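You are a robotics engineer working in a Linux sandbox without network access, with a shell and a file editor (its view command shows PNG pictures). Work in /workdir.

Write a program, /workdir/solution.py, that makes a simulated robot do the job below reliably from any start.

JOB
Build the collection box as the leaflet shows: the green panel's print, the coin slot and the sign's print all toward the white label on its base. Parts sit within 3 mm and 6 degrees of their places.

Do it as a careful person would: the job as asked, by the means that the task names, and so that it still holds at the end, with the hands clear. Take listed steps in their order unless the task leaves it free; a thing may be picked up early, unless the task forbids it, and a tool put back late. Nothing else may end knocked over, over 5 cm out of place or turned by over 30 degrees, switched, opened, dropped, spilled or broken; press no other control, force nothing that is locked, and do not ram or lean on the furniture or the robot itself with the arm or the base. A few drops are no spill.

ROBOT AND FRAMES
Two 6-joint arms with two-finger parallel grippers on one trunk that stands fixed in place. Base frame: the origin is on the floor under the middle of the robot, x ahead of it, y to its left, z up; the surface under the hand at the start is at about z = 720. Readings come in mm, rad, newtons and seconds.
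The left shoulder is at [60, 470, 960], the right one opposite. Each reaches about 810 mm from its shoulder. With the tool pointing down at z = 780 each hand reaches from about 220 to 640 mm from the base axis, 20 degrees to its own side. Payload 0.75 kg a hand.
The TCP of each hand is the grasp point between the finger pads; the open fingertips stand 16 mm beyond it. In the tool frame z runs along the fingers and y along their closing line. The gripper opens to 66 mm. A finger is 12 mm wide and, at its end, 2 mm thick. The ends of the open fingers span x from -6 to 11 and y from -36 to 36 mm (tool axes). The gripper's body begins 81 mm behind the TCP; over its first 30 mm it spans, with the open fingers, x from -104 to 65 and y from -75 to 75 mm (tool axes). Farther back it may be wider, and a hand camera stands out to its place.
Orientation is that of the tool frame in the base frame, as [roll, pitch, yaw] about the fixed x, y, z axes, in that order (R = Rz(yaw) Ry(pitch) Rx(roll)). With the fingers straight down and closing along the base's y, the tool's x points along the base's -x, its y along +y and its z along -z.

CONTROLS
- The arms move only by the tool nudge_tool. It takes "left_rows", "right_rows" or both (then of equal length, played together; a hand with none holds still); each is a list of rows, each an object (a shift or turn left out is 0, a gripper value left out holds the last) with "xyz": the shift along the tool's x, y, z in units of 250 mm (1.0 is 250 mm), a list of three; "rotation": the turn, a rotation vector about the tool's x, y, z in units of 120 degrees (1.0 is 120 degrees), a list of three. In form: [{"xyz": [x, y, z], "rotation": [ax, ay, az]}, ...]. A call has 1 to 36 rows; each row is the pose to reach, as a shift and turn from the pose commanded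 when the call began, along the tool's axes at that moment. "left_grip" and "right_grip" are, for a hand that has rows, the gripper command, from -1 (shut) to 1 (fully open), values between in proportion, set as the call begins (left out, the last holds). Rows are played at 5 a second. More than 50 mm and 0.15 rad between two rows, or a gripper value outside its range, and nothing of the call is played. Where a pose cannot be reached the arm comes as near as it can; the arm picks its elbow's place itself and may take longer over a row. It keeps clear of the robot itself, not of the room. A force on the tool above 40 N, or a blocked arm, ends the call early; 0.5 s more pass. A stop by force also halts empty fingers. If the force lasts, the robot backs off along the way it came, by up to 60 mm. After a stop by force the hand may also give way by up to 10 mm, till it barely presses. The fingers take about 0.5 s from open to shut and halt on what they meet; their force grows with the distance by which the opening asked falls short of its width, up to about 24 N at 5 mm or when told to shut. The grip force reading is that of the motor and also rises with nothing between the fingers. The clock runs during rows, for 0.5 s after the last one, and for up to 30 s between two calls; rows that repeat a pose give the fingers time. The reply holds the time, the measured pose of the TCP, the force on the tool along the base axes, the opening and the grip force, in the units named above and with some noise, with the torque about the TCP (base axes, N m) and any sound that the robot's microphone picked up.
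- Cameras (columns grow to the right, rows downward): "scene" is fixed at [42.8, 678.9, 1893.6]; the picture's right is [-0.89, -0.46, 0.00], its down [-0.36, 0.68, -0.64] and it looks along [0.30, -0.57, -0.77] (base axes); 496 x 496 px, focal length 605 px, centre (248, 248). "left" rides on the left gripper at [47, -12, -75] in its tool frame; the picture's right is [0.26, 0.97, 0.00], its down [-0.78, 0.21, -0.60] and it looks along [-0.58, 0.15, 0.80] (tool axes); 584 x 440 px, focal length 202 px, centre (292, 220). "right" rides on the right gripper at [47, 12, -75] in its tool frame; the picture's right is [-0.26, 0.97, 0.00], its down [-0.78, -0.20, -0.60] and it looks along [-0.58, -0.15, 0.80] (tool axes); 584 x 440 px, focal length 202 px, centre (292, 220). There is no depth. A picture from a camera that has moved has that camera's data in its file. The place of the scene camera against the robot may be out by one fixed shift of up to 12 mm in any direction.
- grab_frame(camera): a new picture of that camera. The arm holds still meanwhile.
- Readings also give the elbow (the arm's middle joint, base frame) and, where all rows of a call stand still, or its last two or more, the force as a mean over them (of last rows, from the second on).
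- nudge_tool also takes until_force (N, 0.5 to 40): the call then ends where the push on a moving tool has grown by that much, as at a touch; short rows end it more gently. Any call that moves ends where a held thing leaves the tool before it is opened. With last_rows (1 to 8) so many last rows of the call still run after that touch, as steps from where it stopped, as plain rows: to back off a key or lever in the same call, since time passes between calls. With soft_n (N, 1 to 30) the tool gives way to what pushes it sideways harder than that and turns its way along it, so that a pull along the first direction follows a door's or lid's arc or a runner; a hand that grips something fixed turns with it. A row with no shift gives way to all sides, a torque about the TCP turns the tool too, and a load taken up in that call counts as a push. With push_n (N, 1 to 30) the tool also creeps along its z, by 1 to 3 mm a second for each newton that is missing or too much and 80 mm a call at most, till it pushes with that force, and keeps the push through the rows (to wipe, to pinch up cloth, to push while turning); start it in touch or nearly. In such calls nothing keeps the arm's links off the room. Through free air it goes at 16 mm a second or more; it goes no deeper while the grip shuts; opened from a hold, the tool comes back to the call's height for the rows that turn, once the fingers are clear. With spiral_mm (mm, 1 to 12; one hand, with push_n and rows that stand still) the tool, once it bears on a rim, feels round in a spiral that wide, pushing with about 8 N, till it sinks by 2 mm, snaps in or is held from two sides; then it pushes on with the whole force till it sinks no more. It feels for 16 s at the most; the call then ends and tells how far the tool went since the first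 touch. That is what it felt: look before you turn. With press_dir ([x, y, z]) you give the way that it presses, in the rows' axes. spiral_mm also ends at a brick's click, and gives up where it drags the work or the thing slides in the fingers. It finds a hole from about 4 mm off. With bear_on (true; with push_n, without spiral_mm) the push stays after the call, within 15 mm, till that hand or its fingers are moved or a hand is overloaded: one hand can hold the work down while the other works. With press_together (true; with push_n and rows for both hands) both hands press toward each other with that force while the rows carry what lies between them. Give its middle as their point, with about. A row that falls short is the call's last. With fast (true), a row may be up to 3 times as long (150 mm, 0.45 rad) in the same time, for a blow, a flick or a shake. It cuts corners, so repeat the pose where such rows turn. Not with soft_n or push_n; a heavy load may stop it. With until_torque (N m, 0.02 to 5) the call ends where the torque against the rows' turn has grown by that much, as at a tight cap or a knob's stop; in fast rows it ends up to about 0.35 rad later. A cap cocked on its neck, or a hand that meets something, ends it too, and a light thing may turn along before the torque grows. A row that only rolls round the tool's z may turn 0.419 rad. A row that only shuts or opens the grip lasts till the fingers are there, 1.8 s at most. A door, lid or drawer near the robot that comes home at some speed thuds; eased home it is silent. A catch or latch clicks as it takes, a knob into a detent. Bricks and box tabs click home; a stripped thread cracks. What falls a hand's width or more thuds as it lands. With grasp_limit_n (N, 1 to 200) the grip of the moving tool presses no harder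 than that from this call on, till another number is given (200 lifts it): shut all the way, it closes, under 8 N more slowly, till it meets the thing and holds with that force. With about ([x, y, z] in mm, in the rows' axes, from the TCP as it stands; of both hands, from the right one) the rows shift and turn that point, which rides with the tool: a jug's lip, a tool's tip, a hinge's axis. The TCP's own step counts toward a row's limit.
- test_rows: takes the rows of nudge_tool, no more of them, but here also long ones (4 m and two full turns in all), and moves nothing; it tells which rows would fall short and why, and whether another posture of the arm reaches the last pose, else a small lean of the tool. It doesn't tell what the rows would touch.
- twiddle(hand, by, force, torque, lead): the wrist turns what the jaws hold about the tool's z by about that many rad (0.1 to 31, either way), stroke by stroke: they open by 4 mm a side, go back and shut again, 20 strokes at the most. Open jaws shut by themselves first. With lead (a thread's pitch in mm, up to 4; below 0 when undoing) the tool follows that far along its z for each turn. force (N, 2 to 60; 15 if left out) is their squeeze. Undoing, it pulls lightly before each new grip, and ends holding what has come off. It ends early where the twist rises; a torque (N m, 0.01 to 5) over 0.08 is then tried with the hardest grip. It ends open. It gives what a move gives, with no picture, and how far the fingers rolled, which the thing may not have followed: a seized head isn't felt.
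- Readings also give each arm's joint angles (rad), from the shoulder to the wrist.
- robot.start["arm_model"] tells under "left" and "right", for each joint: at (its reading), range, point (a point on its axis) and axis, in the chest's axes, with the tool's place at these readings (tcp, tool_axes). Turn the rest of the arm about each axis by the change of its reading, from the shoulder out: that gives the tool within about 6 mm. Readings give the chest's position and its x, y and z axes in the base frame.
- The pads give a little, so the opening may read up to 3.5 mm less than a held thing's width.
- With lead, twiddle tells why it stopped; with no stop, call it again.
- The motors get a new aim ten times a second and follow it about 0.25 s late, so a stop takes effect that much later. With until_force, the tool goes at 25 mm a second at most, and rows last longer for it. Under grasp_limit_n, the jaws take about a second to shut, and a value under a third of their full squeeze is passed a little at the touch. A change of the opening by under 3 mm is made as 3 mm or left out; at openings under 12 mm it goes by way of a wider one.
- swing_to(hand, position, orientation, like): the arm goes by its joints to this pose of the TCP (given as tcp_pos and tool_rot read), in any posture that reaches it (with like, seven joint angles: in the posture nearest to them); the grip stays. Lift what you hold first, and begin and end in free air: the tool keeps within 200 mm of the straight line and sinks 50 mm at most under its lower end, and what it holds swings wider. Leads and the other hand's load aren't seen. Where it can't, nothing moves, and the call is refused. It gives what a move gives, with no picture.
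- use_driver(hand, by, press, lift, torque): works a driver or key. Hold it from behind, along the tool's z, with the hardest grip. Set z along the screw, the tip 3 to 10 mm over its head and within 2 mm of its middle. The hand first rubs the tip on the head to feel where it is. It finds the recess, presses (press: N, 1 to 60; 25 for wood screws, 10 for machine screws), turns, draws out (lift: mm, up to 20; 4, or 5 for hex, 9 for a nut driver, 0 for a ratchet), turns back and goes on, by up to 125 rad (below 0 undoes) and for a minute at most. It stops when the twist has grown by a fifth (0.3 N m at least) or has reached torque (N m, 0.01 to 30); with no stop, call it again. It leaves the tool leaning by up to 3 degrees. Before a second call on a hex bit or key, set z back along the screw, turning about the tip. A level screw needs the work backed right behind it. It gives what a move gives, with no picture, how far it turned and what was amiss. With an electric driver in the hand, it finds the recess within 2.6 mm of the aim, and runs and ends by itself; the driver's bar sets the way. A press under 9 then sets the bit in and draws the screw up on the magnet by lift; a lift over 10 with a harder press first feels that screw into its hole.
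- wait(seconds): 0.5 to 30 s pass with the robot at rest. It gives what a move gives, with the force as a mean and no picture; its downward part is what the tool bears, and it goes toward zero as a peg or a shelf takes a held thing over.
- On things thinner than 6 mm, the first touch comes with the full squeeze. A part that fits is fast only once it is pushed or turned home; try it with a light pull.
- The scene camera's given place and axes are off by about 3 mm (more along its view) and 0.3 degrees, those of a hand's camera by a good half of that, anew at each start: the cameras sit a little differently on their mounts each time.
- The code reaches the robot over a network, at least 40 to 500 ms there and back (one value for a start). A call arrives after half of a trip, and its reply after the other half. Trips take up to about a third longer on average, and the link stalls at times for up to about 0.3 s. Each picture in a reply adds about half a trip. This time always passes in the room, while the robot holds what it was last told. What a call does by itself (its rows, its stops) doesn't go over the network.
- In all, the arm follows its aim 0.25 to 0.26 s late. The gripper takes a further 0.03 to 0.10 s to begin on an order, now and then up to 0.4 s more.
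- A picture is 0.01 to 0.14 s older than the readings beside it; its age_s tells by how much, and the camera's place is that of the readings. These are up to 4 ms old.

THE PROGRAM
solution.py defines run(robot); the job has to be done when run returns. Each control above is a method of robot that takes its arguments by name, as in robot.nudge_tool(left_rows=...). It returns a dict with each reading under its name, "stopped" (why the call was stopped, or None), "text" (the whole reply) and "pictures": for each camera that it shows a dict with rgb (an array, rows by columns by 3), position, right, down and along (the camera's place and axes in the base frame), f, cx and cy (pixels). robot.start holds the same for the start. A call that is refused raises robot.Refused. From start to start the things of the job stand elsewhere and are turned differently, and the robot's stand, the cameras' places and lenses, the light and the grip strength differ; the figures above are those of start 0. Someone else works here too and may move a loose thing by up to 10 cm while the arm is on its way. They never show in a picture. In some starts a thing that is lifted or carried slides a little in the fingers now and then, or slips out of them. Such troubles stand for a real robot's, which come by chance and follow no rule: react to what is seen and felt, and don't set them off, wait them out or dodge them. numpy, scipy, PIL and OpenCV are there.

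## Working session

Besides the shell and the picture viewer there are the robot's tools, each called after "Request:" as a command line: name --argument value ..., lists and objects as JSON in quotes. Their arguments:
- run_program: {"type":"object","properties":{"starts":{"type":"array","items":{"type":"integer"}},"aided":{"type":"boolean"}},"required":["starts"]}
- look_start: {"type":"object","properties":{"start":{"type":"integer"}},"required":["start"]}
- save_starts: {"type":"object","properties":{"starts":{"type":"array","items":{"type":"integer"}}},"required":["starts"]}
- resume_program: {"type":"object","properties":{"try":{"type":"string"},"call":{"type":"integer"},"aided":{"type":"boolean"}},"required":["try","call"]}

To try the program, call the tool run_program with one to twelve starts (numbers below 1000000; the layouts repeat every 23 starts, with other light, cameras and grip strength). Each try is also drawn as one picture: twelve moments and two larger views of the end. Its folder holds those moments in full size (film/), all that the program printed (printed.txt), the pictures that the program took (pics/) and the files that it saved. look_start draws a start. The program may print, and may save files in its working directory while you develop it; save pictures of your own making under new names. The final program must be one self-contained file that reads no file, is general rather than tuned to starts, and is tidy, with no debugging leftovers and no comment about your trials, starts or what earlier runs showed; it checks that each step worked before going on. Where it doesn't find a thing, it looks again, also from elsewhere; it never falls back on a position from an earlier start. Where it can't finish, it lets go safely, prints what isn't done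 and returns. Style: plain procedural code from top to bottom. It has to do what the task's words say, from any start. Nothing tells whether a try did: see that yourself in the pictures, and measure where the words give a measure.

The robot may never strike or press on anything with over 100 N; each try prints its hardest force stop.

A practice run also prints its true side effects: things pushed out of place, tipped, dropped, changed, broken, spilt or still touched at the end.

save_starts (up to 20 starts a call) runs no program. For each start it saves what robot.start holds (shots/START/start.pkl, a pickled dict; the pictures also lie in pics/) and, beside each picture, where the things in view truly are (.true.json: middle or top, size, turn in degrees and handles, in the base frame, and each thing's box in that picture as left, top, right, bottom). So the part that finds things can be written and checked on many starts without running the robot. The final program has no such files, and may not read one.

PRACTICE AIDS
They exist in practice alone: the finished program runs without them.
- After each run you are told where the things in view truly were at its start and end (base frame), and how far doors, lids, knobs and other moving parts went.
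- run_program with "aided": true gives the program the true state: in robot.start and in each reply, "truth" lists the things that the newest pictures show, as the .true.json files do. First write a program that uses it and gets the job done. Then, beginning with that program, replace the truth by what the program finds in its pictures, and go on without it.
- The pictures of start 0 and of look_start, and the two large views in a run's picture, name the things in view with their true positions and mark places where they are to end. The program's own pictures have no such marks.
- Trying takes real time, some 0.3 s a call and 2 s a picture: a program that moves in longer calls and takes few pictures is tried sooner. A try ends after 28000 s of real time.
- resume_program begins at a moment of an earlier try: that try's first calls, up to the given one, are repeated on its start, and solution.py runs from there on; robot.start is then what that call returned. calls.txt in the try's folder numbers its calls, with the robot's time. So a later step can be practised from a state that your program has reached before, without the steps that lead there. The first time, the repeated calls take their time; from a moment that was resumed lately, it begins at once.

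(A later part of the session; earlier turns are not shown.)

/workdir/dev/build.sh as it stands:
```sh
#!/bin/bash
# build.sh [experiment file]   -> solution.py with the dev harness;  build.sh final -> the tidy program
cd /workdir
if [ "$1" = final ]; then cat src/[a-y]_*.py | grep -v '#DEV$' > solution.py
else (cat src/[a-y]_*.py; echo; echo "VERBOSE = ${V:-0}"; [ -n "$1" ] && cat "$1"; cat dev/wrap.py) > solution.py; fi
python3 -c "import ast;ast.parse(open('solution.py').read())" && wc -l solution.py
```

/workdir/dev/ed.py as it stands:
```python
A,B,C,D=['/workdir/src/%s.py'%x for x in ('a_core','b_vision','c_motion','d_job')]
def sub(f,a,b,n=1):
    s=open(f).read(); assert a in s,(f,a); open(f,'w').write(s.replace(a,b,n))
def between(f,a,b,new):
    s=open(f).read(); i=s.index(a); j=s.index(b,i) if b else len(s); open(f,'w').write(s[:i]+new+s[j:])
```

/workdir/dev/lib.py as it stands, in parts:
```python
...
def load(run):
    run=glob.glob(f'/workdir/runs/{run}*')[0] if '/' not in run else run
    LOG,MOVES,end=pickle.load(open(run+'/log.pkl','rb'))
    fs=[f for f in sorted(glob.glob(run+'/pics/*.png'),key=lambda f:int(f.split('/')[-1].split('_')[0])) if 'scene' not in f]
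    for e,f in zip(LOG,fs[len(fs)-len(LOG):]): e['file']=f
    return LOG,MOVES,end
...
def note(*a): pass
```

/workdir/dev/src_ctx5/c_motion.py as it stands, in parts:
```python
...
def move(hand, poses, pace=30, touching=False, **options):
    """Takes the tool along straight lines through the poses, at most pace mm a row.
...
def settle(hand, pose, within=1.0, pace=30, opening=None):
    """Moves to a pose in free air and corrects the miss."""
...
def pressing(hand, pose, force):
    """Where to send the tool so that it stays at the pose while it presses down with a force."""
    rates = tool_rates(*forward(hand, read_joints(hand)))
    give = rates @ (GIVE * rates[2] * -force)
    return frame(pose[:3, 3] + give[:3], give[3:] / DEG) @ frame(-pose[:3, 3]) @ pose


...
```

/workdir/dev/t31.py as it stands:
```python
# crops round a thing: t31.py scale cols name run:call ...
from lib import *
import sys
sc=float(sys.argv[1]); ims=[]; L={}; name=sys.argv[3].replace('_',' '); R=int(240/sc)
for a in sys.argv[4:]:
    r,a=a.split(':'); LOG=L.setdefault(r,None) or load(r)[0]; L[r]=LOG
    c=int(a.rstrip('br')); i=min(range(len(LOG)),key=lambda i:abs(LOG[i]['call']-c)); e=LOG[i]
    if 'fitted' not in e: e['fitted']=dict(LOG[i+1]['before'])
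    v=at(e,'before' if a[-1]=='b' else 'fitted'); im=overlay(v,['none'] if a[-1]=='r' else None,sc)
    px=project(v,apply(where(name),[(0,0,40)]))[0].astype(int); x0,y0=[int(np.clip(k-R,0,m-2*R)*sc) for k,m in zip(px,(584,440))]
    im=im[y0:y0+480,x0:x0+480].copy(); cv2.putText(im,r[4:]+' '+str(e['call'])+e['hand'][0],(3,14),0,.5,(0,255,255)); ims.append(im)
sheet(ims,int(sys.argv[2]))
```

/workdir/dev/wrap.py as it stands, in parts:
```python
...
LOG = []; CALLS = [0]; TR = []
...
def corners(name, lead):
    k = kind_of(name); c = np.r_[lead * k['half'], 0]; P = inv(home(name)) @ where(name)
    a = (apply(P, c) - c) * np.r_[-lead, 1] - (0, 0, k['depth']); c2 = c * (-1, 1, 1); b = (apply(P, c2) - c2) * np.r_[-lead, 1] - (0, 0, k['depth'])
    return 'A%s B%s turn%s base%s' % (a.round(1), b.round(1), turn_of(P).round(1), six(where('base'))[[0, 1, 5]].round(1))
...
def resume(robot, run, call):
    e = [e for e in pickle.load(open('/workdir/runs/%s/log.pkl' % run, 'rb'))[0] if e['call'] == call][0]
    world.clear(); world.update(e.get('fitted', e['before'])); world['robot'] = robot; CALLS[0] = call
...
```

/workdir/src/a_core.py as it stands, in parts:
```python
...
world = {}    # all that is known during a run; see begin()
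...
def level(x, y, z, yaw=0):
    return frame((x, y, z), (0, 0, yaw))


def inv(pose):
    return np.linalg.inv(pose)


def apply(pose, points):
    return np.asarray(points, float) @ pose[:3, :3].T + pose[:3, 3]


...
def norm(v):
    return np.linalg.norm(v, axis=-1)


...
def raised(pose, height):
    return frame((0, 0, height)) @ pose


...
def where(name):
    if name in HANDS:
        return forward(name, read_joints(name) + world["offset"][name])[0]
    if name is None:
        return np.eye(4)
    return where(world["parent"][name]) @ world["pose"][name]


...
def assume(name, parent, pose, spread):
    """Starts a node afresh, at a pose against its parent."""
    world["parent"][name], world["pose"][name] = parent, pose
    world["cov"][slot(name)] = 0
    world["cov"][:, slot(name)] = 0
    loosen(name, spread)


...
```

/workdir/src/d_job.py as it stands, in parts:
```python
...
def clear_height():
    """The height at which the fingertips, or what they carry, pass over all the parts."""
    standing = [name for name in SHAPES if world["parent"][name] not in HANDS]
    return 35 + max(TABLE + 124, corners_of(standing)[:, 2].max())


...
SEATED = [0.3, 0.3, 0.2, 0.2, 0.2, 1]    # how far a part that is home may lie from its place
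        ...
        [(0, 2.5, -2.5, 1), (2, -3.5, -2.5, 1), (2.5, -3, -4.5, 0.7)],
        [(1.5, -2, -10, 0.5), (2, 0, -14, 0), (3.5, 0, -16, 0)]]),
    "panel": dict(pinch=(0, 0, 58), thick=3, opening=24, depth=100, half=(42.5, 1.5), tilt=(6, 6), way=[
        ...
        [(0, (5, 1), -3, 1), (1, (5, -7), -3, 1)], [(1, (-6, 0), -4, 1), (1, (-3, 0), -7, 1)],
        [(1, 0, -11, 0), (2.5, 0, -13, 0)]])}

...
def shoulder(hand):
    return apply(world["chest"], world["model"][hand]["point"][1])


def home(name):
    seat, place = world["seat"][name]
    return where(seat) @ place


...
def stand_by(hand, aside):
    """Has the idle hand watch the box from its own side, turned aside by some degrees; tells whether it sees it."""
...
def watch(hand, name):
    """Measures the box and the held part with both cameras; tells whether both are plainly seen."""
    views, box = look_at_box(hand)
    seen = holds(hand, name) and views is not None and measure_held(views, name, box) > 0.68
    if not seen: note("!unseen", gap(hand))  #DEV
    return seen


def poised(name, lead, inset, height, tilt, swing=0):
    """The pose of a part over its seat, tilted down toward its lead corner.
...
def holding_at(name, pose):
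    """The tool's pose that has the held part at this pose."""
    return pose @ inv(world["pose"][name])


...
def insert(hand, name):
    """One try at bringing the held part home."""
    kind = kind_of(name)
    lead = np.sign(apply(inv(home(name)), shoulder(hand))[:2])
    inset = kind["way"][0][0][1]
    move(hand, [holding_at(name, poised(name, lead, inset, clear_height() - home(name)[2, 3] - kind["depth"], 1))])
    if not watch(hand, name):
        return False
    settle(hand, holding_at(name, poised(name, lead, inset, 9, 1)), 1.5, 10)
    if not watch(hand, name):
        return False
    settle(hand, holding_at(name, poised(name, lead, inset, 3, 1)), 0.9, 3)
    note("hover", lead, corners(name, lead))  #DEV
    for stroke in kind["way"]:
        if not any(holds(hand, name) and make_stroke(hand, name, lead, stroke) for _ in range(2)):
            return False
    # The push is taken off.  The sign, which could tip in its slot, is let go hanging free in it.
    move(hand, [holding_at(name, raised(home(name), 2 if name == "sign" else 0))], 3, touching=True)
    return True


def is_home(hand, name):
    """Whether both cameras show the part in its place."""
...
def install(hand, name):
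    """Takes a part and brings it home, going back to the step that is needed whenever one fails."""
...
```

```bash
cd /workdir/dev && cat > x4.py <<'EOF'


def run(robot):
    q = np.array(robot.start["right_joint angles"])
    best = None
    for r, c in (("019_start208", 201), ("019_start215", 183), ("019_start206", 177)):
        e = [e for e in pickle.load(open('/workdir/runs/%s/log.pkl' % r, 'rb'))[0] if e['call'] == c][0]
        d = norm(np.array(e['before']['reply']["right_joint angles"]) - q)
        if best is None or d < best[0]: best = (d, r, c)
    resume(robot, *best[1:])
    hand, name = "right", "post 4"
    lead = np.sign(apply(inv(home(name)), shoulder(hand))[:2])
    V = [[(0, 2.5, -2.5, 1), (2, -3.5, -2.5, 1), (2.5, -3, -4.5, 0.7)],
         [(0, 2.5, -2.5, 1), (1.5, 2.5, -2.5, 1), (2, -1.5, -2.5, 1), (2.5, -1.5, -4.5, .7)],
         [(0, 2.5, -2.5, 1), (1.5, 2.5, -2.5, 1), (1.5, -1, -3, 1), (1.5, -2, -6, 1), (2, -1, -6, .7)],
         [(0, 2.5, -3.5, 1.4), (1, 2.5, -3.5, 1.4), (1.5, -2, -3.5, 1.4), (2, -2, -6, 1)],
         [(0, 3, -5, 1), (0, -2, -6, 1), (1.5, -1, -6, .7)]]
    stand_by("left", 0)
    move(hand, [holding_at(name, poised(name, lead, 2.5, clear_height() - home(name)[2, 3] - 16, 1))])
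    for trial in range(40):
        k = trial % 5; tilt = V[k][0][3]
        move(hand, [holding_at(name, poised(name, lead, 2.5, 30, tilt))], 10)
        settle(hand, holding_at(name, poised(name, lead, 2.5, 9, tilt)), 1.5, 10)
        if not watch(hand, name): continue
        settle(hand, holding_at(name, poised(name, lead, V[k][0][1], 3, tilt)), 0.9, 3)
        h = corners(name, lead)[:18]
        move(hand, [pressing(hand, holding_at(name, poised(name, lead, *step)), force) for force, *step in V[k]], 2, touching=True)
        watch(hand, name)
        note("V%d" % k, h, corners(name, lead))
        move(hand, [raised(where(hand), 20)], 6, touching=True)
EOF
./build.sh dev/x4.py
```

```text
1356 solution.py
```

Request:
resume_program --try "019_start208" --call 201 --aided true

```text
start 208: the program ran to its end; ended at 891 s after 462 calls; force stops 0; side effects: alms post0 is still touched; picture: runs/020_start208/film.png
truly, at the start (base frame, mm): collection box base middle [510.0, -88.0, 732.0], turned -50.0 degrees; grooved post middle [355.0, -241.0, 784.0], turned 90.0 degrees; grooved post middle [355.0, -301.0, 784.0], turned 180.0 degrees; grooved post middle [355.0, -361.0, 784.0], turned 90.0 degrees; grooved post middle [355.0, -421.0, 784.0], turned 0.0 degrees; front panel middle [496.0, -318.0, 775.0], turned -81.0 degrees; side pane middle [517.0, -440.0, 775.0], turned -80.0 degrees; back panel middle [585.0, -303.0, 775.0], turned -81.0 degrees; side pane middle [601.0, -426.0, 775.0], turned -81.0 degrees; slotted lid middle [487.0, 124.0, 738.0], turned -74.0 degrees; egg-shaped sign middle [442.0, 301.0, 776.0], turned -58.0 degrees; post block middle [355.0, -331.0, 733.0], turned -90.0 degrees; sign block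 middle [444.0, 303.0, 729.0], turned -58.0 degrees; panel block middle [549.0, -372.0, 730.0], turned -81.0 degrees; cross arm middle [540.0, -600.0, 771.0], turned 0.0 degrees
truly, at the end (base frame, mm): collection box base middle [338.0, -87.0, 732.0], turned -80.0 degrees; grooved post middle [295.0, -148.0, 818.0], turned 10.0 degrees; grooved post middle [283.0, -48.0, 786.0], turned -80.0 degrees; grooved post middle [394.0, -126.0, 786.0], turned 100.0 degrees; grooved post middle [377.0, -31.0, 786.0], turned -170.0 degrees; front panel middle [496.0, -318.0, 775.0], turned -81.0 degrees; side pane middle [517.0, -440.0, 775.0], turned -80.0 degrees; back panel middle [585.0, -303.0, 775.0], turned -81.0 degrees; side pane middle [601.0, -426.0, 775.0], turned -81.0 degrees; slotted lid middle [487.0, 124.0, 738.0], turned -74.0 degrees; egg-shaped sign middle [442.0, 301.0, 776.0], turned -58.0 degrees; post block middle [353.0, -333.0, 733.0], turned -90.0 degrees; sign block middle [444.0, 303.0, 729.0], turned -58.0 degrees; panel block middle [549.0, -372.0, 730.0], turned -81.0 degrees
```

```bash
cd /workdir; d=$(ls -d runs/* | tail -1); echo $d; grep -E " V[0-9] " $d/trace.txt | cut -c11-140 | sort -s -k1,1; tail -3 $d/trace.txt | cut -c1-200
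```

```text
runs/020_start208
V0 A[2.5 2.2 2.4] B[2 A[-0.2 -0.1 -5.1] B[-0.3 -0.1 -3.2] turn[ 5.4 -5.4  0.3] base[363.1 -47.6 -73.8]
V0 A[2.9 2.4 2.5] B[2 A[ 0.2 -0.6 -3.3] B[ 0.1 -0.8 -1.3] turn[ 5.2 -5.7 -0.3] base[358.2 -55.3 -75.1]
V0 A[3.1 2.8 2.8] B[2 A[-0.7 -1.5 -2.5] B[-0.8 -1.6 -0.6] turn[ 5.4 -5.4 -0.2] base[356.3 -59.8 -76.9]
V0 A[2.3 0.6 3.1] B[2 A[-1.4 -1.7 -2.2] B[-1.5 -1.7 -0.3] turn[ 5.4 -5.4  0.1] base[352.9 -63.4 -77.3]
V0 A[2.7 1.8 3.3] B[2 A[-3.5 -3.8 -1.8] B[-3.6 -4.  -0.2] turn[ 5.  -4.7 -0.4] base[352.3 -66.  -78.2]
V0 A[2.5 2.6 2.1] B[2 A[-1.2 -1.1 -2.6] B[-1.2 -1.3 -0.9] turn[ 5.3 -5.  -0.1] base[351.5 -69.6 -78.7]
V0 A[1.8 2.7 3. ] B[1 A[-4.7 -4.7 -1.6] B[-4.7 -4.7 -0.2] turn[ 4.6 -3.8  0. ] base[350.2 -73.4 -79.1]
V0 A[2.6 2.9 3. ] B[2 A[-1.4 -1.3 -2.2] B[-1.5 -1.5 -0.4] turn[ 5.4 -5.  -0.3] base[348.5 -77.4 -79.5]
V1 A[2.1 2.9 3.4] B[1 A[ 0.5  0.  -5. ] B[ 0.4  0.1 -3.1] turn[ 5.4 -5.4  0.7] base[360.8 -49.8 -74.2]
V1 A[1.5 1.9 3.7] B[1 A[-0.6 -1.5 -2.4] B[-0.7 -1.5 -0.6] turn[ 5.  -5.3  0.2] base[358.  -55.3 -75.2]
V1 A[2.8 2.9 2.7] B[2 A[ 0.   0.2 -4.6] B[-0.   0.1 -2.9] turn[ 5.2 -4.9 -0.1] base[355.2 -58.5 -77. ]
V1 A[2.8 2.9 2.8] B[2 A[-0.3 -0.7 -3. ] B[-0.4 -0.8 -1.2] turn[ 5.3 -5.2 -0. ] base[352.9 -63.5 -77.4]
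V1 A[0.7 1.5 1.9] B[0 A[-0.1  0.2 -5.3] B[-0.2  0.3 -3.5] turn[ 5.3 -5.3  0.6] base[352.1 -66.8 -78.5]
V1 A[1.9 2.1 2.7] B[1 A[-0.3  0.4 -6.1] B[-0.3  0.4 -4.4] turn[ 5.1 -4.8  0.2] base[351.5 -69.9 -78.8]
V1 A[2.9 3.2 4.1] B[2 A[-0.7  0.7 -4.1] B[-0.8  0.5 -2.5] turn[ 5.5 -4.7 -0.4] base[349.9 -73.7 -79.1]
V1 A[1.5 2.6 2.1] B[1 A[-0.7 -0.4 -3. ] B[-0.8 -0.5 -1.2] turn[ 5.2 -5.2 -0.1] base[348.2 -77.4 -79.4]
V2 A[2.8 2.  2.4] B[2 A[ 0.5  0.4 -7.2] B[ 0.4  0.4 -5.4] turn[ 4.8 -5.2  0.3] base[360.3 -50.7 -74.3]
V2 A[2.3 2.1 2.7] B[2 A[ 0.4 -0.2 -4.9] B[ 0.3 -0.  -3. ] turn[ 5.3 -5.4  0.7] base[358.5 -55.  -75.5]
V2 A[3.  2.6 3.4] B[2 A[ 0.4  0.  -4.8] B[ 0.3 -0.2 -2.9] turn[ 5.  -5.3 -0.4] base[354.7 -59.9 -76.7]
V2 A[2.7 2.6 2.5] B[2 A[-0.2  0.3 -5.5] B[-0.3  0.4 -3.7] turn[ 5.5 -5.1  0.4] base[352.6 -63.8 -77.8]
V2 A[3.1 0.2 2.6] B[3 A[-0.2  0.4 -4.8] B[-0.3  0.3 -3.1] turn[ 4.9 -4.9 -0.1] base[351.6 -68.5 -78.8]
V2 A[1.8 2.1 3.6] B[1 A[-0.3  0.5 -5.7] B[-0.4  0.6 -4. ] turn[ 5.2 -4.9  0.5] base[351.2 -70.5 -78.8]
V2 A[2.2 1.7 4.1] B[2 A[-0.3  0.7 -6.1] B[-0.4  0.7 -4.3] turn[ 5.3 -5.3  0.2] base[349.7 -74.6 -79.1]
V2 A[2.9 2.4 2.4] B[2 A[-0.2  0.6 -7. ] B[-0.3  0.6 -5.3] turn[ 5.5 -4.8  0.2] base[347.7 -78.1 -79.2]
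V3 A[2.9 2.3 3.5] B[2 A[ 0.6  0.1 -6.3] B[ 0.4 -0.1 -3.5] turn[ 7.4 -8.  -0.2] base[359.  -52.1 -74.8]
V3 A[3.3 2.7 2.6] B[3 A[ 0.4  0.2 -5.6] B[ 0.2  0.1 -3.1] turn[ 7.5 -7.4  0.1] base[357.6 -57.8 -76.3]
V3 A[2.8 1.8 2.8] B[2 A[ 0.1  0.2 -4.9] B[-0.1  0.1 -2.4] turn[ 7.8 -7.3  0.2] base[353.8 -61.8 -77.1]
V3 A[2.  2.1 2.3] B[1 A[-0.3  0.1 -4.4] B[-0.5 -0.1 -1.9] turn[ 7.5 -7.1 -0.2] base[352.1 -65.6 -78. ]
V3 A[1.6 2.6 2.9] B[1 A[-0.1  0.  -3.9] B[-0.3 -0.2 -1.4] turn[ 7.6 -7.2 -0.2] base[351.8 -68.7 -78.8]
V3 A[3.4 2.6 2.5] B[3 A[-0.6  0.3 -3.5] B[-0.7  0.1 -1.2] turn[ 7.7 -6.8 -0. ] base[350.4 -71.2 -78.8]
V3 A[2.3 1.6 2.9] B[2 A[-0.4  0.3 -4.3] B[-0.5  0.1 -1.9] turn[ 7.4 -7.1  0.1] base[349.  -76.  -79.6]
V3 A[2.1 3.2 3.1] B[1 A[-0.4  0.6 -5.3] B[-0.6  0.3 -2.7] turn[ 7.5 -7.4 -0.2] base[346.6 -79.9 -78.9]
V4 A[3.9 4.9 3.3] B[3 A[ 0.5  0.2 -7. ] B[ 0.4  0.1 -5.2] turn[ 5.4 -5.2 -0.1] base[358.2 -54.9 -75.2]
V4 A[3.3 2.8 3.7] B[3 A[ 0.3  0.3 -5. ] B[ 0.2  0.2 -3.2] turn[ 5.5 -5.3 -0.1] base[357.1 -59.1 -76.7]
V4 A[3.1 3.4 3.7] B[3 A[ 0.4  0.3 -5.3] B[ 0.3  0.2 -3.5] turn[ 5.3 -5.2  0. ] base[353.6 -62.3 -77.2]
V4 A[3.1 2.4 2.6] B[2 A[ 0.1  0.2 -5.7] B[-0.   0.2 -3.9] turn[ 5.2 -5.1  0.3] base[352.2 -65.8 -78.2]
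V4 A[3.8 3.1 2.6] B[3 A[-0.6  0.5 -5.7] B[-0.6  0.5 -4.1] turn[ 5.6 -4.6  0.1] base[351.4 -69.4 -78.7]
V4 A[3.8 4.8 4.6] B[3 A[-0.5  0.7 -5.2] B[-0.6  0.7 -3.5] turn[ 5.4 -4.8  0.3] base[350.4 -71.4 -78.8]
V4 A[4.  3.9 4.6] B[3 A[-0.5  0.4 -5.6] B[-0.5  0.3 -3.9] turn[ 5.3 -4.8  0. ] base[349.1 -76.2 -79.6]
V4 A[3.3 3.7 2.8] B[3 A[-0.4  0.3 -5.9] B[-0.5  0.3 -4.1] turn[ 5.1 -5.   0.3] base[346.1 -80.5 -79. ]
662   888 fit rl 0.90 p4=0.83(0.3) base=0.89(1.0) p1=0.85(0.9) p2=0.78(0.9) p3=0.89(1.7)
662   888 V4 A[3.3 3.7 2.8] B[3 A[-0.4  0.3 -5.9] B[-0.5  0.3 -4.1] turn[ 5.1 -5.   0.3] base[346.1 -80.5 -79. ]
663   891 END cpu 74.89 {'left': array([-3.1, -0.9,  1.1,  5.6,  0.3,  0.4]), 'right': array([ 0. ,  1. , -1.1, -0.6, -1.1,  3.3])}
```

```bash
cd /workdir/dev && python3 - <<'EOF'
from ed import *
sub(D,'[(0, 2.5, -2.5, 1), (2, -3.5, -2.5, 1), (2.5, -3, -4.5, 0.7)],','[(0, 3, -5, 1), (0, -2, -6, 1), (1.5, -1, -6, 0.7)],')
sub(D,'[(1.5, -2, -10, 0.5), (2, 0, -14, 0), (3.5, 0, -16, 0)]','[(1.5, -1, -10, 0.5), (2, 0, -14, 0), (3.5, 0, -16, 0)]')
EOF
cat > x5.py <<'EOF'


def run(robot):
    resume(robot, "019_start210", 441)
    assume("sign", *world["seat"]["sign"], SEATED)
    for trial in range(6):
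        if is_home("left", "sign"):
            note("!upright, again")
        note("!result", install("left", "sign"))
EOF
./build.sh dev/x5.py
```

```text
1335 solution.py
```

Request:
resume_program --try "019_start210" --call 441 --aided true

```text
start 210: the program ran to its end; ended at 1277 s after 424 calls; force stops 0; side effects: none; picture: runs/021_start210/film.png
truly, at the start (base frame, mm): collection box base middle [450.0, -66.0, 732.0], turned -69.0 degrees; grooved post middle [359.0, -291.0, 784.0], turned 88.0 degrees; grooved post middle [357.0, -351.0, 784.0], turned 178.0 degrees; grooved post middle [355.0, -411.0, 784.0], turned 88.0 degrees; grooved post middle [353.0, -471.0, 784.0], turned -2.0 degrees; front panel middle [463.0, -269.0, 775.0], turned -97.0 degrees; side pane middle [449.0, -392.0, 775.0], turned -96.0 degrees; back panel middle [552.0, -279.0, 775.0], turned -97.0 degrees; side pane middle [534.0, -402.0, 775.0], turned -97.0 degrees; slotted lid middle [370.0, 130.0, 738.0], turned -71.0 degrees; egg-shaped sign middle [500.0, 319.0, 776.0], turned -79.0 degrees; post block middle [356.0, -381.0, 733.0], turned -92.0 degrees; panel block middle [499.0, -335.0, 730.0], turned -97.0 degrees; cross arm middle [490.0, -600.0, 771.0], turned 0.0 degrees; branch stand middle [490.0, -600.0, 759.0], turned -90.0 degrees; candelabrum stem middle [420.0, -685.0, 772.0], turned -90.0 degrees
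truly, at the end (base frame, mm): collection box base middle [343.0, -67.0, 732.0], turned -92.0 degrees; grooved post middle [294.0, -113.0, 786.0], turned -2.0 degrees; grooved post middle [390.0, -116.0, 786.0], turned 88.0 degrees; grooved post middle [297.0, -17.0, 786.0], turned -92.0 degrees; grooved post middle [393.0, -20.0, 786.0], turned 178.0 degrees; front panel middle [293.0, -65.0, 793.0], turned -92.0 degrees; side pane middle [345.0, -16.0, 793.0], turned -2.0 degrees; back panel middle [394.0, -68.0, 793.0], turned -92.0 degrees; side pane middle [342.0, -117.0, 793.0], turned -2.0 degrees; slotted lid middle [344.0, -67.0, 853.0], turned -92.0 degrees; egg-shaped sign middle [348.0, -67.0, 909.0], turned -92.0 degrees; post block middle [358.0, -382.0, 733.0], turned -93.0 degrees; panel block middle [496.0, -335.0, 730.0], turned -97.0 degrees; cross arm middle [490.0, -600.0, 771.0], turned 0.0 degrees; branch stand middle [490.0, -600.0, 759.0], turned -90.0 degrees
```

```bash
cd /workdir; d=$(ls -d runs/* | tail -1); echo $d; grep -vE " fit " $d/trace.txt | cut -c1-150
```

```text
runs/021_start210
443   727 left 0.93 [-0.8   3.   -1.92]
443   727 !nothome
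444   727 sign grip [-11.03   0.    80.11 173.87  -0.    46.59] [0.57, 0.35, 0.59, 0.61]
454   742 gap 2.90
457   746 in hand [-0.77  0.65  0.81  0.62  0.31  0.  ]
472   762 hover [-1. -1.] A[4.7 1.3 2.1] B[4.4 1.1 6.4] turn[ 6.  -6.9  0.1] base[351.2 -67.5 -91.9]
475   765    stroke (1, (5, -7), -3, 1) A[ 3.2  0.9 -4.5] B[ 2.9  0.9 -0.1] turn[ 6.4 -7.   0.3] base[351.  -67.4 -91.9]
478   770    stroke (1, (-3, 0), -7, 1) A[-1.1  1.2 -8.2] B[-1.3  0.9 -4. ] turn[ 6.4 -6.7 -0.1] base[350.9 -67.3 -91.8]
481   776    stroke (2.5, 0, -13, 0) A[  0.7   0.8 -14.5] B[  0.6   0.8 -13. ] turn[ 0.3 -2.3 -0. ] base[350.8 -67.4 -91.8]
487   784 left 0.87 [-0.45  2.29 -1.32]
487   784 !nothome
488   784 sign grip [-11.03   0.    80.11 173.87  -0.    46.59] [0.57, 0.36, 0.6, 0.62]
497   796 gap 2.90
500   800 in hand [-1.6   0.51 -0.4   0.5   1.14  0.09]
511   816 hover [-1. -1.] A[4.6 1.8 2.8] B[4.4 1.5 7.1] turn[ 6.3 -6.9 -0.1] base[350.2 -66.2 -91.9]
514   819    stroke (1, (5, -7), -3, 1) A[ 5.2  1.1 -3.1] B[4.9 0.9 1.4] turn[ 6.5 -7.1  0.1] base[350.5 -66.1 -91.4]
517   823    stroke (1, (-3, 0), -7, 1) A[-2.8  1.3 -4.7] B[-3.   1.2 -0.8] turn[ 6.3 -6.2  0.2] base[350.6 -66.  -91.5]
520   826    stroke (1, (-3, 0), -7, 1) A[-4.3  1.4 -6.5] B[-4.5  1.3 -3.1] turn[ 6.2 -5.4 -0. ] base[350.6 -66.  -91.4]
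523   833    stroke (2.5, 0, -13, 0) A[ -1.5   0.9 -11.9] B[ -1.5   1.3 -10.2] turn[ 0.3 -2.6  0.6] base[350.4 -66.  -91.7]
526   838    stroke (2.5, 0, -13, 0) A[ -0.8   1.  -11.4] B[ -0.8   1.2 -11.3] turn[-0.3 -0.1  0.3] base[350.4 -65.7 -91.9]
533   848 left 0.93 [0.3  2.58 1.13]
533   848 !nothome
534   848 sign grip [-11.03   0.    80.11 173.87  -0.    46.59] [0.58, 0.37, 0.61, 0.63]
546   865 gap 2.90
549   868 in hand [ 1.52  0.47  1.77  0.48 -0.18 -0.2 ]
560   880 hover [-1. -1.] A[5.2 0.9 2.1] B[5.  0.8 6.5] turn[ 5.9 -7.1  0.2] base[350.2 -65.  -92. ]
563   883    stroke (1, (5, -7), -3, 1) A[ 3.   1.  -2.4] B[2.8 0.7 1.5] turn[ 6.5 -6.3 -0.2] base[350.1 -64.9 -91.9]
566   888    stroke (1, (-3, 0), -7, 1) A[-2.1  1.4 -5.8] B[-2.4  1.1 -1.6] turn[ 6.4 -6.8 -0.2] base[349.8 -64.8 -91.9]
569   894    stroke (2.5, 0, -13, 0) A[ -1.7   0.7 -11.3] B[ -1.7   1.1 -10.5] turn[ 0.3 -1.3  0.5] base[349.9 -64.9 -92.1]
572   898    stroke (2.5, 0, -13, 0) A[ -1.4   1.3 -12.2] B[ -1.4   1.2 -12.3] turn[-0.1  0.2 -0.1] base[350.  -64.4 -91.9]
579   908 left 0.78 [0.27 0.91 1.11]
579   908 !result True
581   908 left 0.77 [0.27 0.95 1.05]
581   908 !upright, again
585   918 sign grip [-11.03   0.    80.11 173.87  -0.    46.59] [0.61, 0.44, 0.61, 0.63]
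597   933 gap 2.90
600   936 in hand [-0.59  0.48  0.01  0.47  0.07  0.03]
611   948 hover [-1. -1.] A[5.7 1.1 3.8] B[5.4 0.8 8.3] turn[ 6.2 -7.2 -0.1] base[350.7 -63.5 -91.6]
614   952 !slid 3/3 [0.89 0.   2.75] [ 0.32 -2.63  0.17]
614   952    stroke (1, (5, -7), -3, 1) A[ 4.7  0.6 -2. ] B[4.6 0.9 1.1] turn[ 6.4 -5.   0.7] base[350.4 -63.6 -91.6]
617   956    stroke (1, (-3, 0), -7, 1) A[-0.5  1.4 -7.1] B[-0.7  1.2 -3.3] turn[ 6.1 -6.2 -0.1] base[350.  -63.6 -91.6]
620   962    stroke (2.5, 0, -13, 0) A[  0.1   0.7 -14.3] B[  0.1   0.7 -13.7] turn[ 0.3 -1.   0.1] base[349.9 -63.6 -91.6]
626   970 left 0.78 [-0.25 -0.87 -1.56]
626   970 !result True
628   970 left 0.76 [-0.06 -0.92 -1.72]
628   970 !upright, again
629   970 sign grip [-11.03   0.    80.11 173.87  -0.    46.59] [0.61, 0.44, 0.61, 0.64]
646   994 gap 2.90
649   998 !slid 6/3 [-4.25 -0.09  4.51] [ 0.36 -3.24  0.17]
649   998 in hand [-5.09  0.57 -6.43  0.4   3.17  0.03]
662  1012 hover [-1. -1.] A[5.8 0.1 4. ] B[ 5.5 -0.3  8.4] turn[ 6.  -7.1 -0.2] base[350.2 -63.8 -91.6]
665  1015    stroke (1, (5, -7), -3, 1) A[ 3.4  1.5 -4.2] B[ 3.2  1.5 -0.5] turn[ 6.5 -5.8  0.3] base[350.1 -63.8 -91.6]
668  1019    stroke (1, (-3, 0), -7, 1) A[-0.6  2.  -8.2] B[-1.   1.5 -3.5] turn[ 6.  -7.5 -0.4] base[350.  -63.7 -91.6]
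671  1026    stroke (2.5, 0, -13, 0) A[  0.6   1.2 -15.1] B[  0.6   1.1 -14. ] turn[ 0.8 -1.6 -0.1] base[350.1 -64.1 -91.6]
677  1034 left 0.73 [-0.5  -0.28 -1.81]
677  1034 !result True
679  1034 left 0.72 [-0.51 -0.31 -1.81]
679  1034 !upright, again
680  1034 sign grip [-11.03   0.    80.11 173.87  -0.    46.59] [0.61, 0.44, 0.61, 0.63]
695  1054 gap 2.90
698  1058 in hand [-3.41  0.28 -1.56  0.25  1.    0.14]
712  1076 hover [-1. -1.] A[5.2 1.6 2.7] B[4.9 1.4 7.1] turn[ 5.9 -7.1 -0. ] base[348.9 -65.5 -91.5]
715  1079    stroke (1, (5, -7), -3, 1) A[ 4.2  1.3 -3.5] B[3.9 1.3 1. ] turn[ 6.3 -7.3  0.5] base[349.  -65.6 -91.5]
718  1083    stroke (1, (-3, 0), -7, 1) A[-1.4  1.6 -7. ] B[-1.6  1.3 -2.5] turn[ 6.4 -7.3 -0.1] base[348.9 -65.5 -91.5]
721  1090    stroke (2.5, 0, -13, 0) A[ -0.2   0.9 -14.7] B[ -0.2   1.  -13.8] turn[ 0.6 -1.4  0.2] base[348.8 -65.7 -91.5]
727  1098 left 0.79 [-0.43 -0.4  -1.82]
727  1098 !result True
729  1098 left 0.79 [-0.43 -0.41 -1.84]
729  1098 !upright, again
730  1098 sign grip [-11.03   0.    80.11 173.87  -0.    46.59] [0.61, 0.44, 0.61, 0.63]
743  1116 gap 2.90
746  1120 in hand [-1.37  0.59 -2.05  0.53  0.96  0.05]
758  1133 hover [-1. -1.] A[ 5.4 -0.1  1.4] B[ 5.2 -0.5  5.9] turn[ 5.8 -7.1 -0.1] base[348.8 -65.6 -91.5]
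761  1136    stroke (1, (5, -7), -3, 1) A[ 2.8  1.6 -4.3] B[ 2.6  1.6 -0.6] turn[ 6.7 -5.9  0.5] base[348.8 -65.6 -91.4]
764  1140    stroke (1, (-3, 0), -7, 1) A[-1.7  1.9 -8.3] B[-1.9  1.5 -4.4] turn[ 6.4 -6.3 -0.3] base[348.8 -65.5 -91.4]
767  1147    stroke (2.5, 0, -13, 0) A[ -0.2   0.9 -14.5] B[ -0.2   1.  -13.5] turn[ 0.9 -1.6  0.2] base[348.9 -65.6 -91.4]
773  1155 left 0.78 [-0.3  -0.49 -1.83]
773  1155 !result True
775  1155 left 0.76 [-0.32 -0.46 -1.83]
775  1155 !upright, again
776  1155 sign grip [-11.03   0.    80.11 173.87  -0.    46.59] [0.61, 0.44, 0.61, 0.63]
785  1169 gap 2.90
788  1172 in hand [-0.23  0.44 -0.02  0.41  0.17  0.04]
797  1182 hover [-1. -1.] A[4.8 1.7 3.5] B[4.5 1.3 7.8] turn[ 6.  -6.9 -0.2] base[348.2 -65.1 -91.2]
800  1185    stroke (1, (5, -7), -3, 1) A[ 3.   1.5 -5.5] B[ 2.8  1.8 -1.7] turn[ 6.6 -6.1  0.9] base[348.  -65.1 -91.3]
803  1189    stroke (1, (-3, 0), -7, 1) A[-3.6  1.5 -7.6] B[-3.8  1.7 -3.2] turn[ 5.9 -7.   0.7] base[348.  -65.  -91.3]
806  1195    stroke (2.5, 0, -13, 0) A[ -2.8   0.8 -12.5] B[ -2.8   1.  -11.4] turn[ 0.4 -1.8  0.3] base[348.1 -65.2 -91.3]
813  1205 left 0.93 [-1.    2.67 -1.49]
813  1205 !nothome
814  1205 sign grip [-11.03   0.    80.11 173.87  -0.    46.59] [0.58, 0.4, 0.61, 0.64]
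827  1223 gap 2.90
830  1226 in hand [0.43 0.47 0.44 0.49 0.09 0.15]
843  1244 hover [-1. -1.] A[ 4.6 -0.7  1.4] B[ 4.4 -1.   5.6] turn[ 5.7 -6.8 -0.2] base[349.3 -63.9 -91.9]
846  1247    stroke (1, (5, -7), -3, 1) A[ 3.2  1.2 -2.7] B[3.  1.3 1.1] turn[ 6.1 -5.9  0.6] base[349.  -63.9 -91.9]
849  1251    stroke (1, (-3, 0), -7, 1) A[-3.6  1.4 -4.7] B[-3.8  1.3 -1. ] turn[ 6.2 -5.8  0.1] base[348.6 -63.8 -92. ]
852  1254    stroke (1, (-3, 0), -7, 1) A[-3.3  1.5 -5.6] B[-3.6  1.4 -1.3] turn[ 6.3 -7.   0.2] base[348.2 -63.8 -92. ]
855  1261    stroke (2.5, 0, -13, 0) A[ -3.2   1.  -10.8] B[ -3.2   1.1 -10.3] turn[ 0.  -0.7  0.2] base[348.4 -64.1 -92.2]
858  1266    stroke (2.5, 0, -13, 0) A[ -3.5   1.3 -10.6] B[ -3.6   1.3 -11.4] turn[-0.3  1.4 -0. ] base[348.3 -64.1 -92.2]
865  1276 left 0.75 [-0.65  0.81  1.77]
865  1276 !result True
865  1276 END cpu 50.12 {'left': array([-1.2, -0.7,  0.1,  2.5,  0.2,  1.3]), 'right': array([ 1.6,  0.1, -0.5, -3.1, -1.5,  2.6])}
```

```bash
cd /workdir/dev && cat > t40.py <<'EOF'
from lib import *
import sys
def things(e):
    t=e['truth']; return t['things'] if isinstance(t,dict) else t
run=glob.glob('/workdir/runs/%s*'%sys.argv[1])[0]; LOG=load(run)[0]
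for l in open(run+'/trace.txt'):
    w=l.split()
    if len(w)>3 and w[2]=='left':
        e=[e for e in LOG if e['call']==int(w[0])][0]; T={x['name']:x for x in things(e)}
        s,l2=T.get('egg-shaped sign'),T.get('slotted lid')
        if s and l2: print(l.strip(),'| truth',apply(inv(level(*l2['centre'],l2['yaw'])),s['centre']).round(1),s['tilt'],s['foot_top_z'])
print(s)
EOF
python3 t40.py 021; python3 t31.py 4 3 sign 021:487r 021:579r 021:626r 021:486r 021:578r 021:625r
```

```text
443   727 left 0.93 [-0.8   3.   -1.92] | truth [-0.2  7.  55. ] 4 [858.0, 960.0]
487   784 left 0.87 [-0.45  2.29 -1.32] | truth [-0.2  7.  56. ] 4 [858.0, 960.0]
533   848 left 0.93 [0.3  2.58 1.13] | truth [ 0.8  6.  56. ] 2 [858.0, 960.0]
579   908 left 0.78 [0.27 0.91 1.11] | truth [-0.1  4.  56. ] 0 [858.0, 960.0]
581   908 left 0.77 [0.27 0.95 1.05] | truth [-0.1  4.  56. ] 0 [858.0, 960.0]
626   970 left 0.78 [-0.25 -0.87 -1.56] | truth [-0.1  4.  55. ] 0 [858.0, 960.0]
628   970 left 0.76 [-0.06 -0.92 -1.72] | truth [-0.1  4.  55. ] 0 [858.0, 960.0]
677  1034 left 0.73 [-0.5  -0.28 -1.81] | truth [-0.1  4.  55. ] 0 [858.0, 960.0]
679  1034 left 0.72 [-0.51 -0.31 -1.81] | truth [-0.1  4.  55. ] 0 [858.0, 960.0]
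727  1098 left 0.79 [-0.43 -0.4  -1.82] | truth [-0.1  4.  55. ] 0 [858.0, 960.0]
729  1098 left 0.79 [-0.43 -0.41 -1.84] | truth [-0.1  4.  55. ] 0 [858.0, 960.0]
773  1155 left 0.78 [-0.3  -0.49 -1.83] | truth [-0.1  4.  55. ] 0 [858.0, 960.0]
775  1155 left 0.76 [-0.32 -0.46 -1.83] | truth [-0.1  4.  55. ] 0 [858.0, 960.0]
813  1205 left 0.93 [-1.    2.67 -1.49] | truth [-0.2  7.  55. ] 4 [858.0, 960.0]
865  1276 left 0.75 [-0.65  0.81  1.77] | truth [-0.1  4.  56. ] 0 [858.0, 960.0]
{'name': 'egg-shaped sign', 'centre': [348.0, -67.0, 909.0], 'size': [81.0, 4.0, 102.0], 'yaw': -92.0, 'tilt': 0, 'foot_top_z': [858.0, 960.0]}
```

View /workdir/dev/m.png

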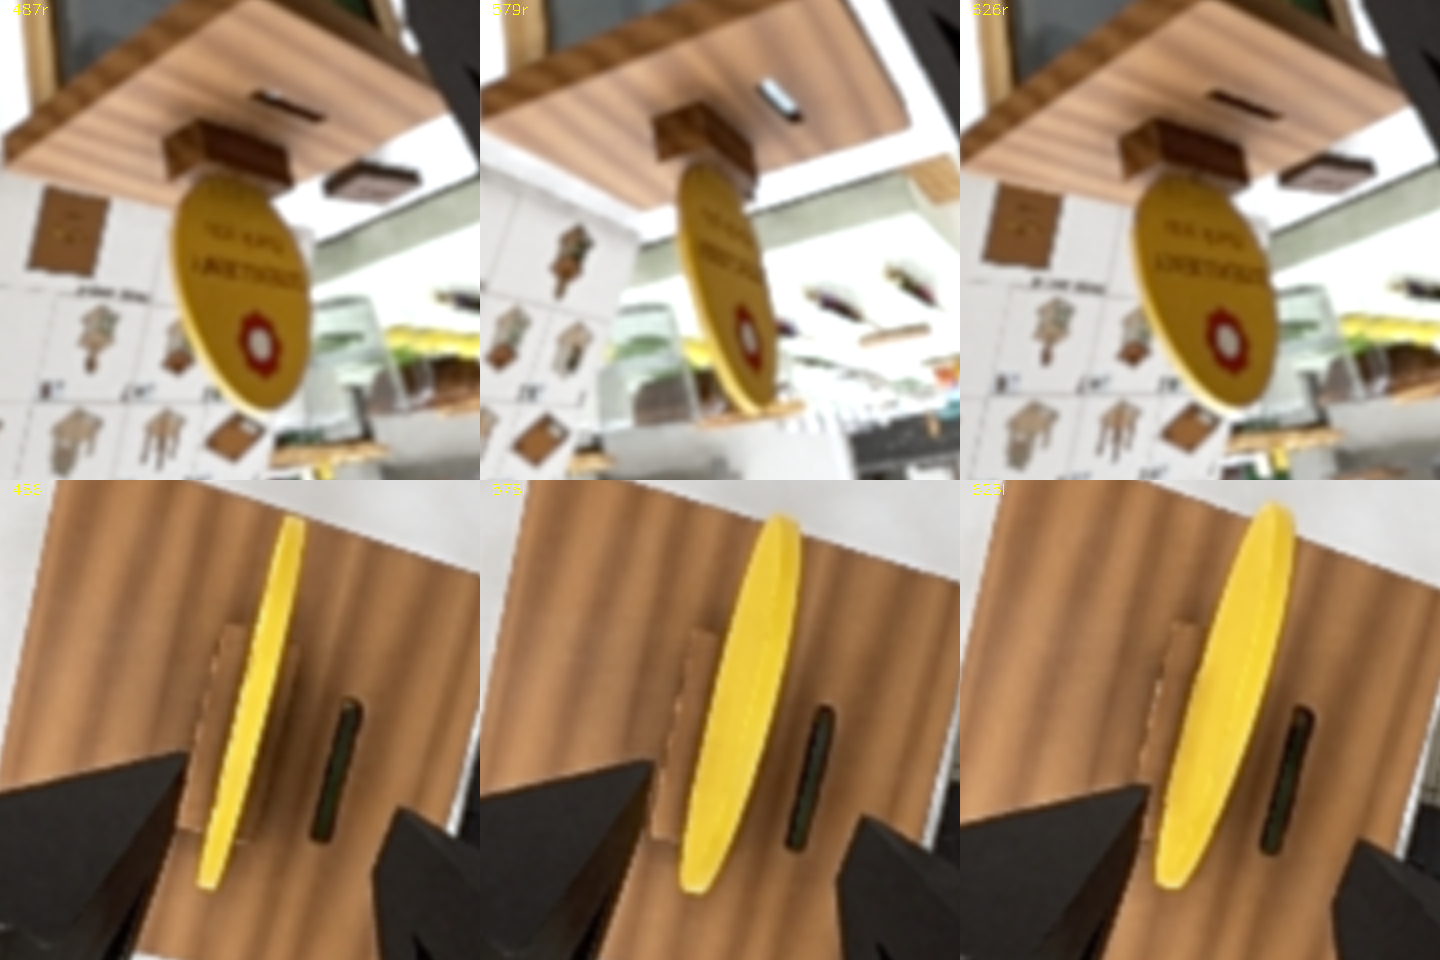

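```bash
cd /workdir/dev && python3 - <<'EOF'
from ed import *
sub(D,'''    # The push is taken off.  The sign, which could tip in its slot, is let go hanging free in it.
    move(hand, [holding_at(name, raised(home(name), 2 if name == "sign" else 0))], 3, touching=True)
''','''    _, *last_step = kind["way"][-1][-1]
    move(hand, [holding_at(name, poised(name, lead, *last_step))], 3, touching=True)    # takes the push off
''')
sub(D,'''        [(1, 0, -11, 0), (2.5, 0, -13, 0)]])}''','''        [(1, (0, -1), -11, 0), (2.5, (0, -0.5), -13, (0, 0.2))]])}    # it stays upright by resting on its slot's side''')
EOF
./build.sh
```

```text
1326 solution.py
```

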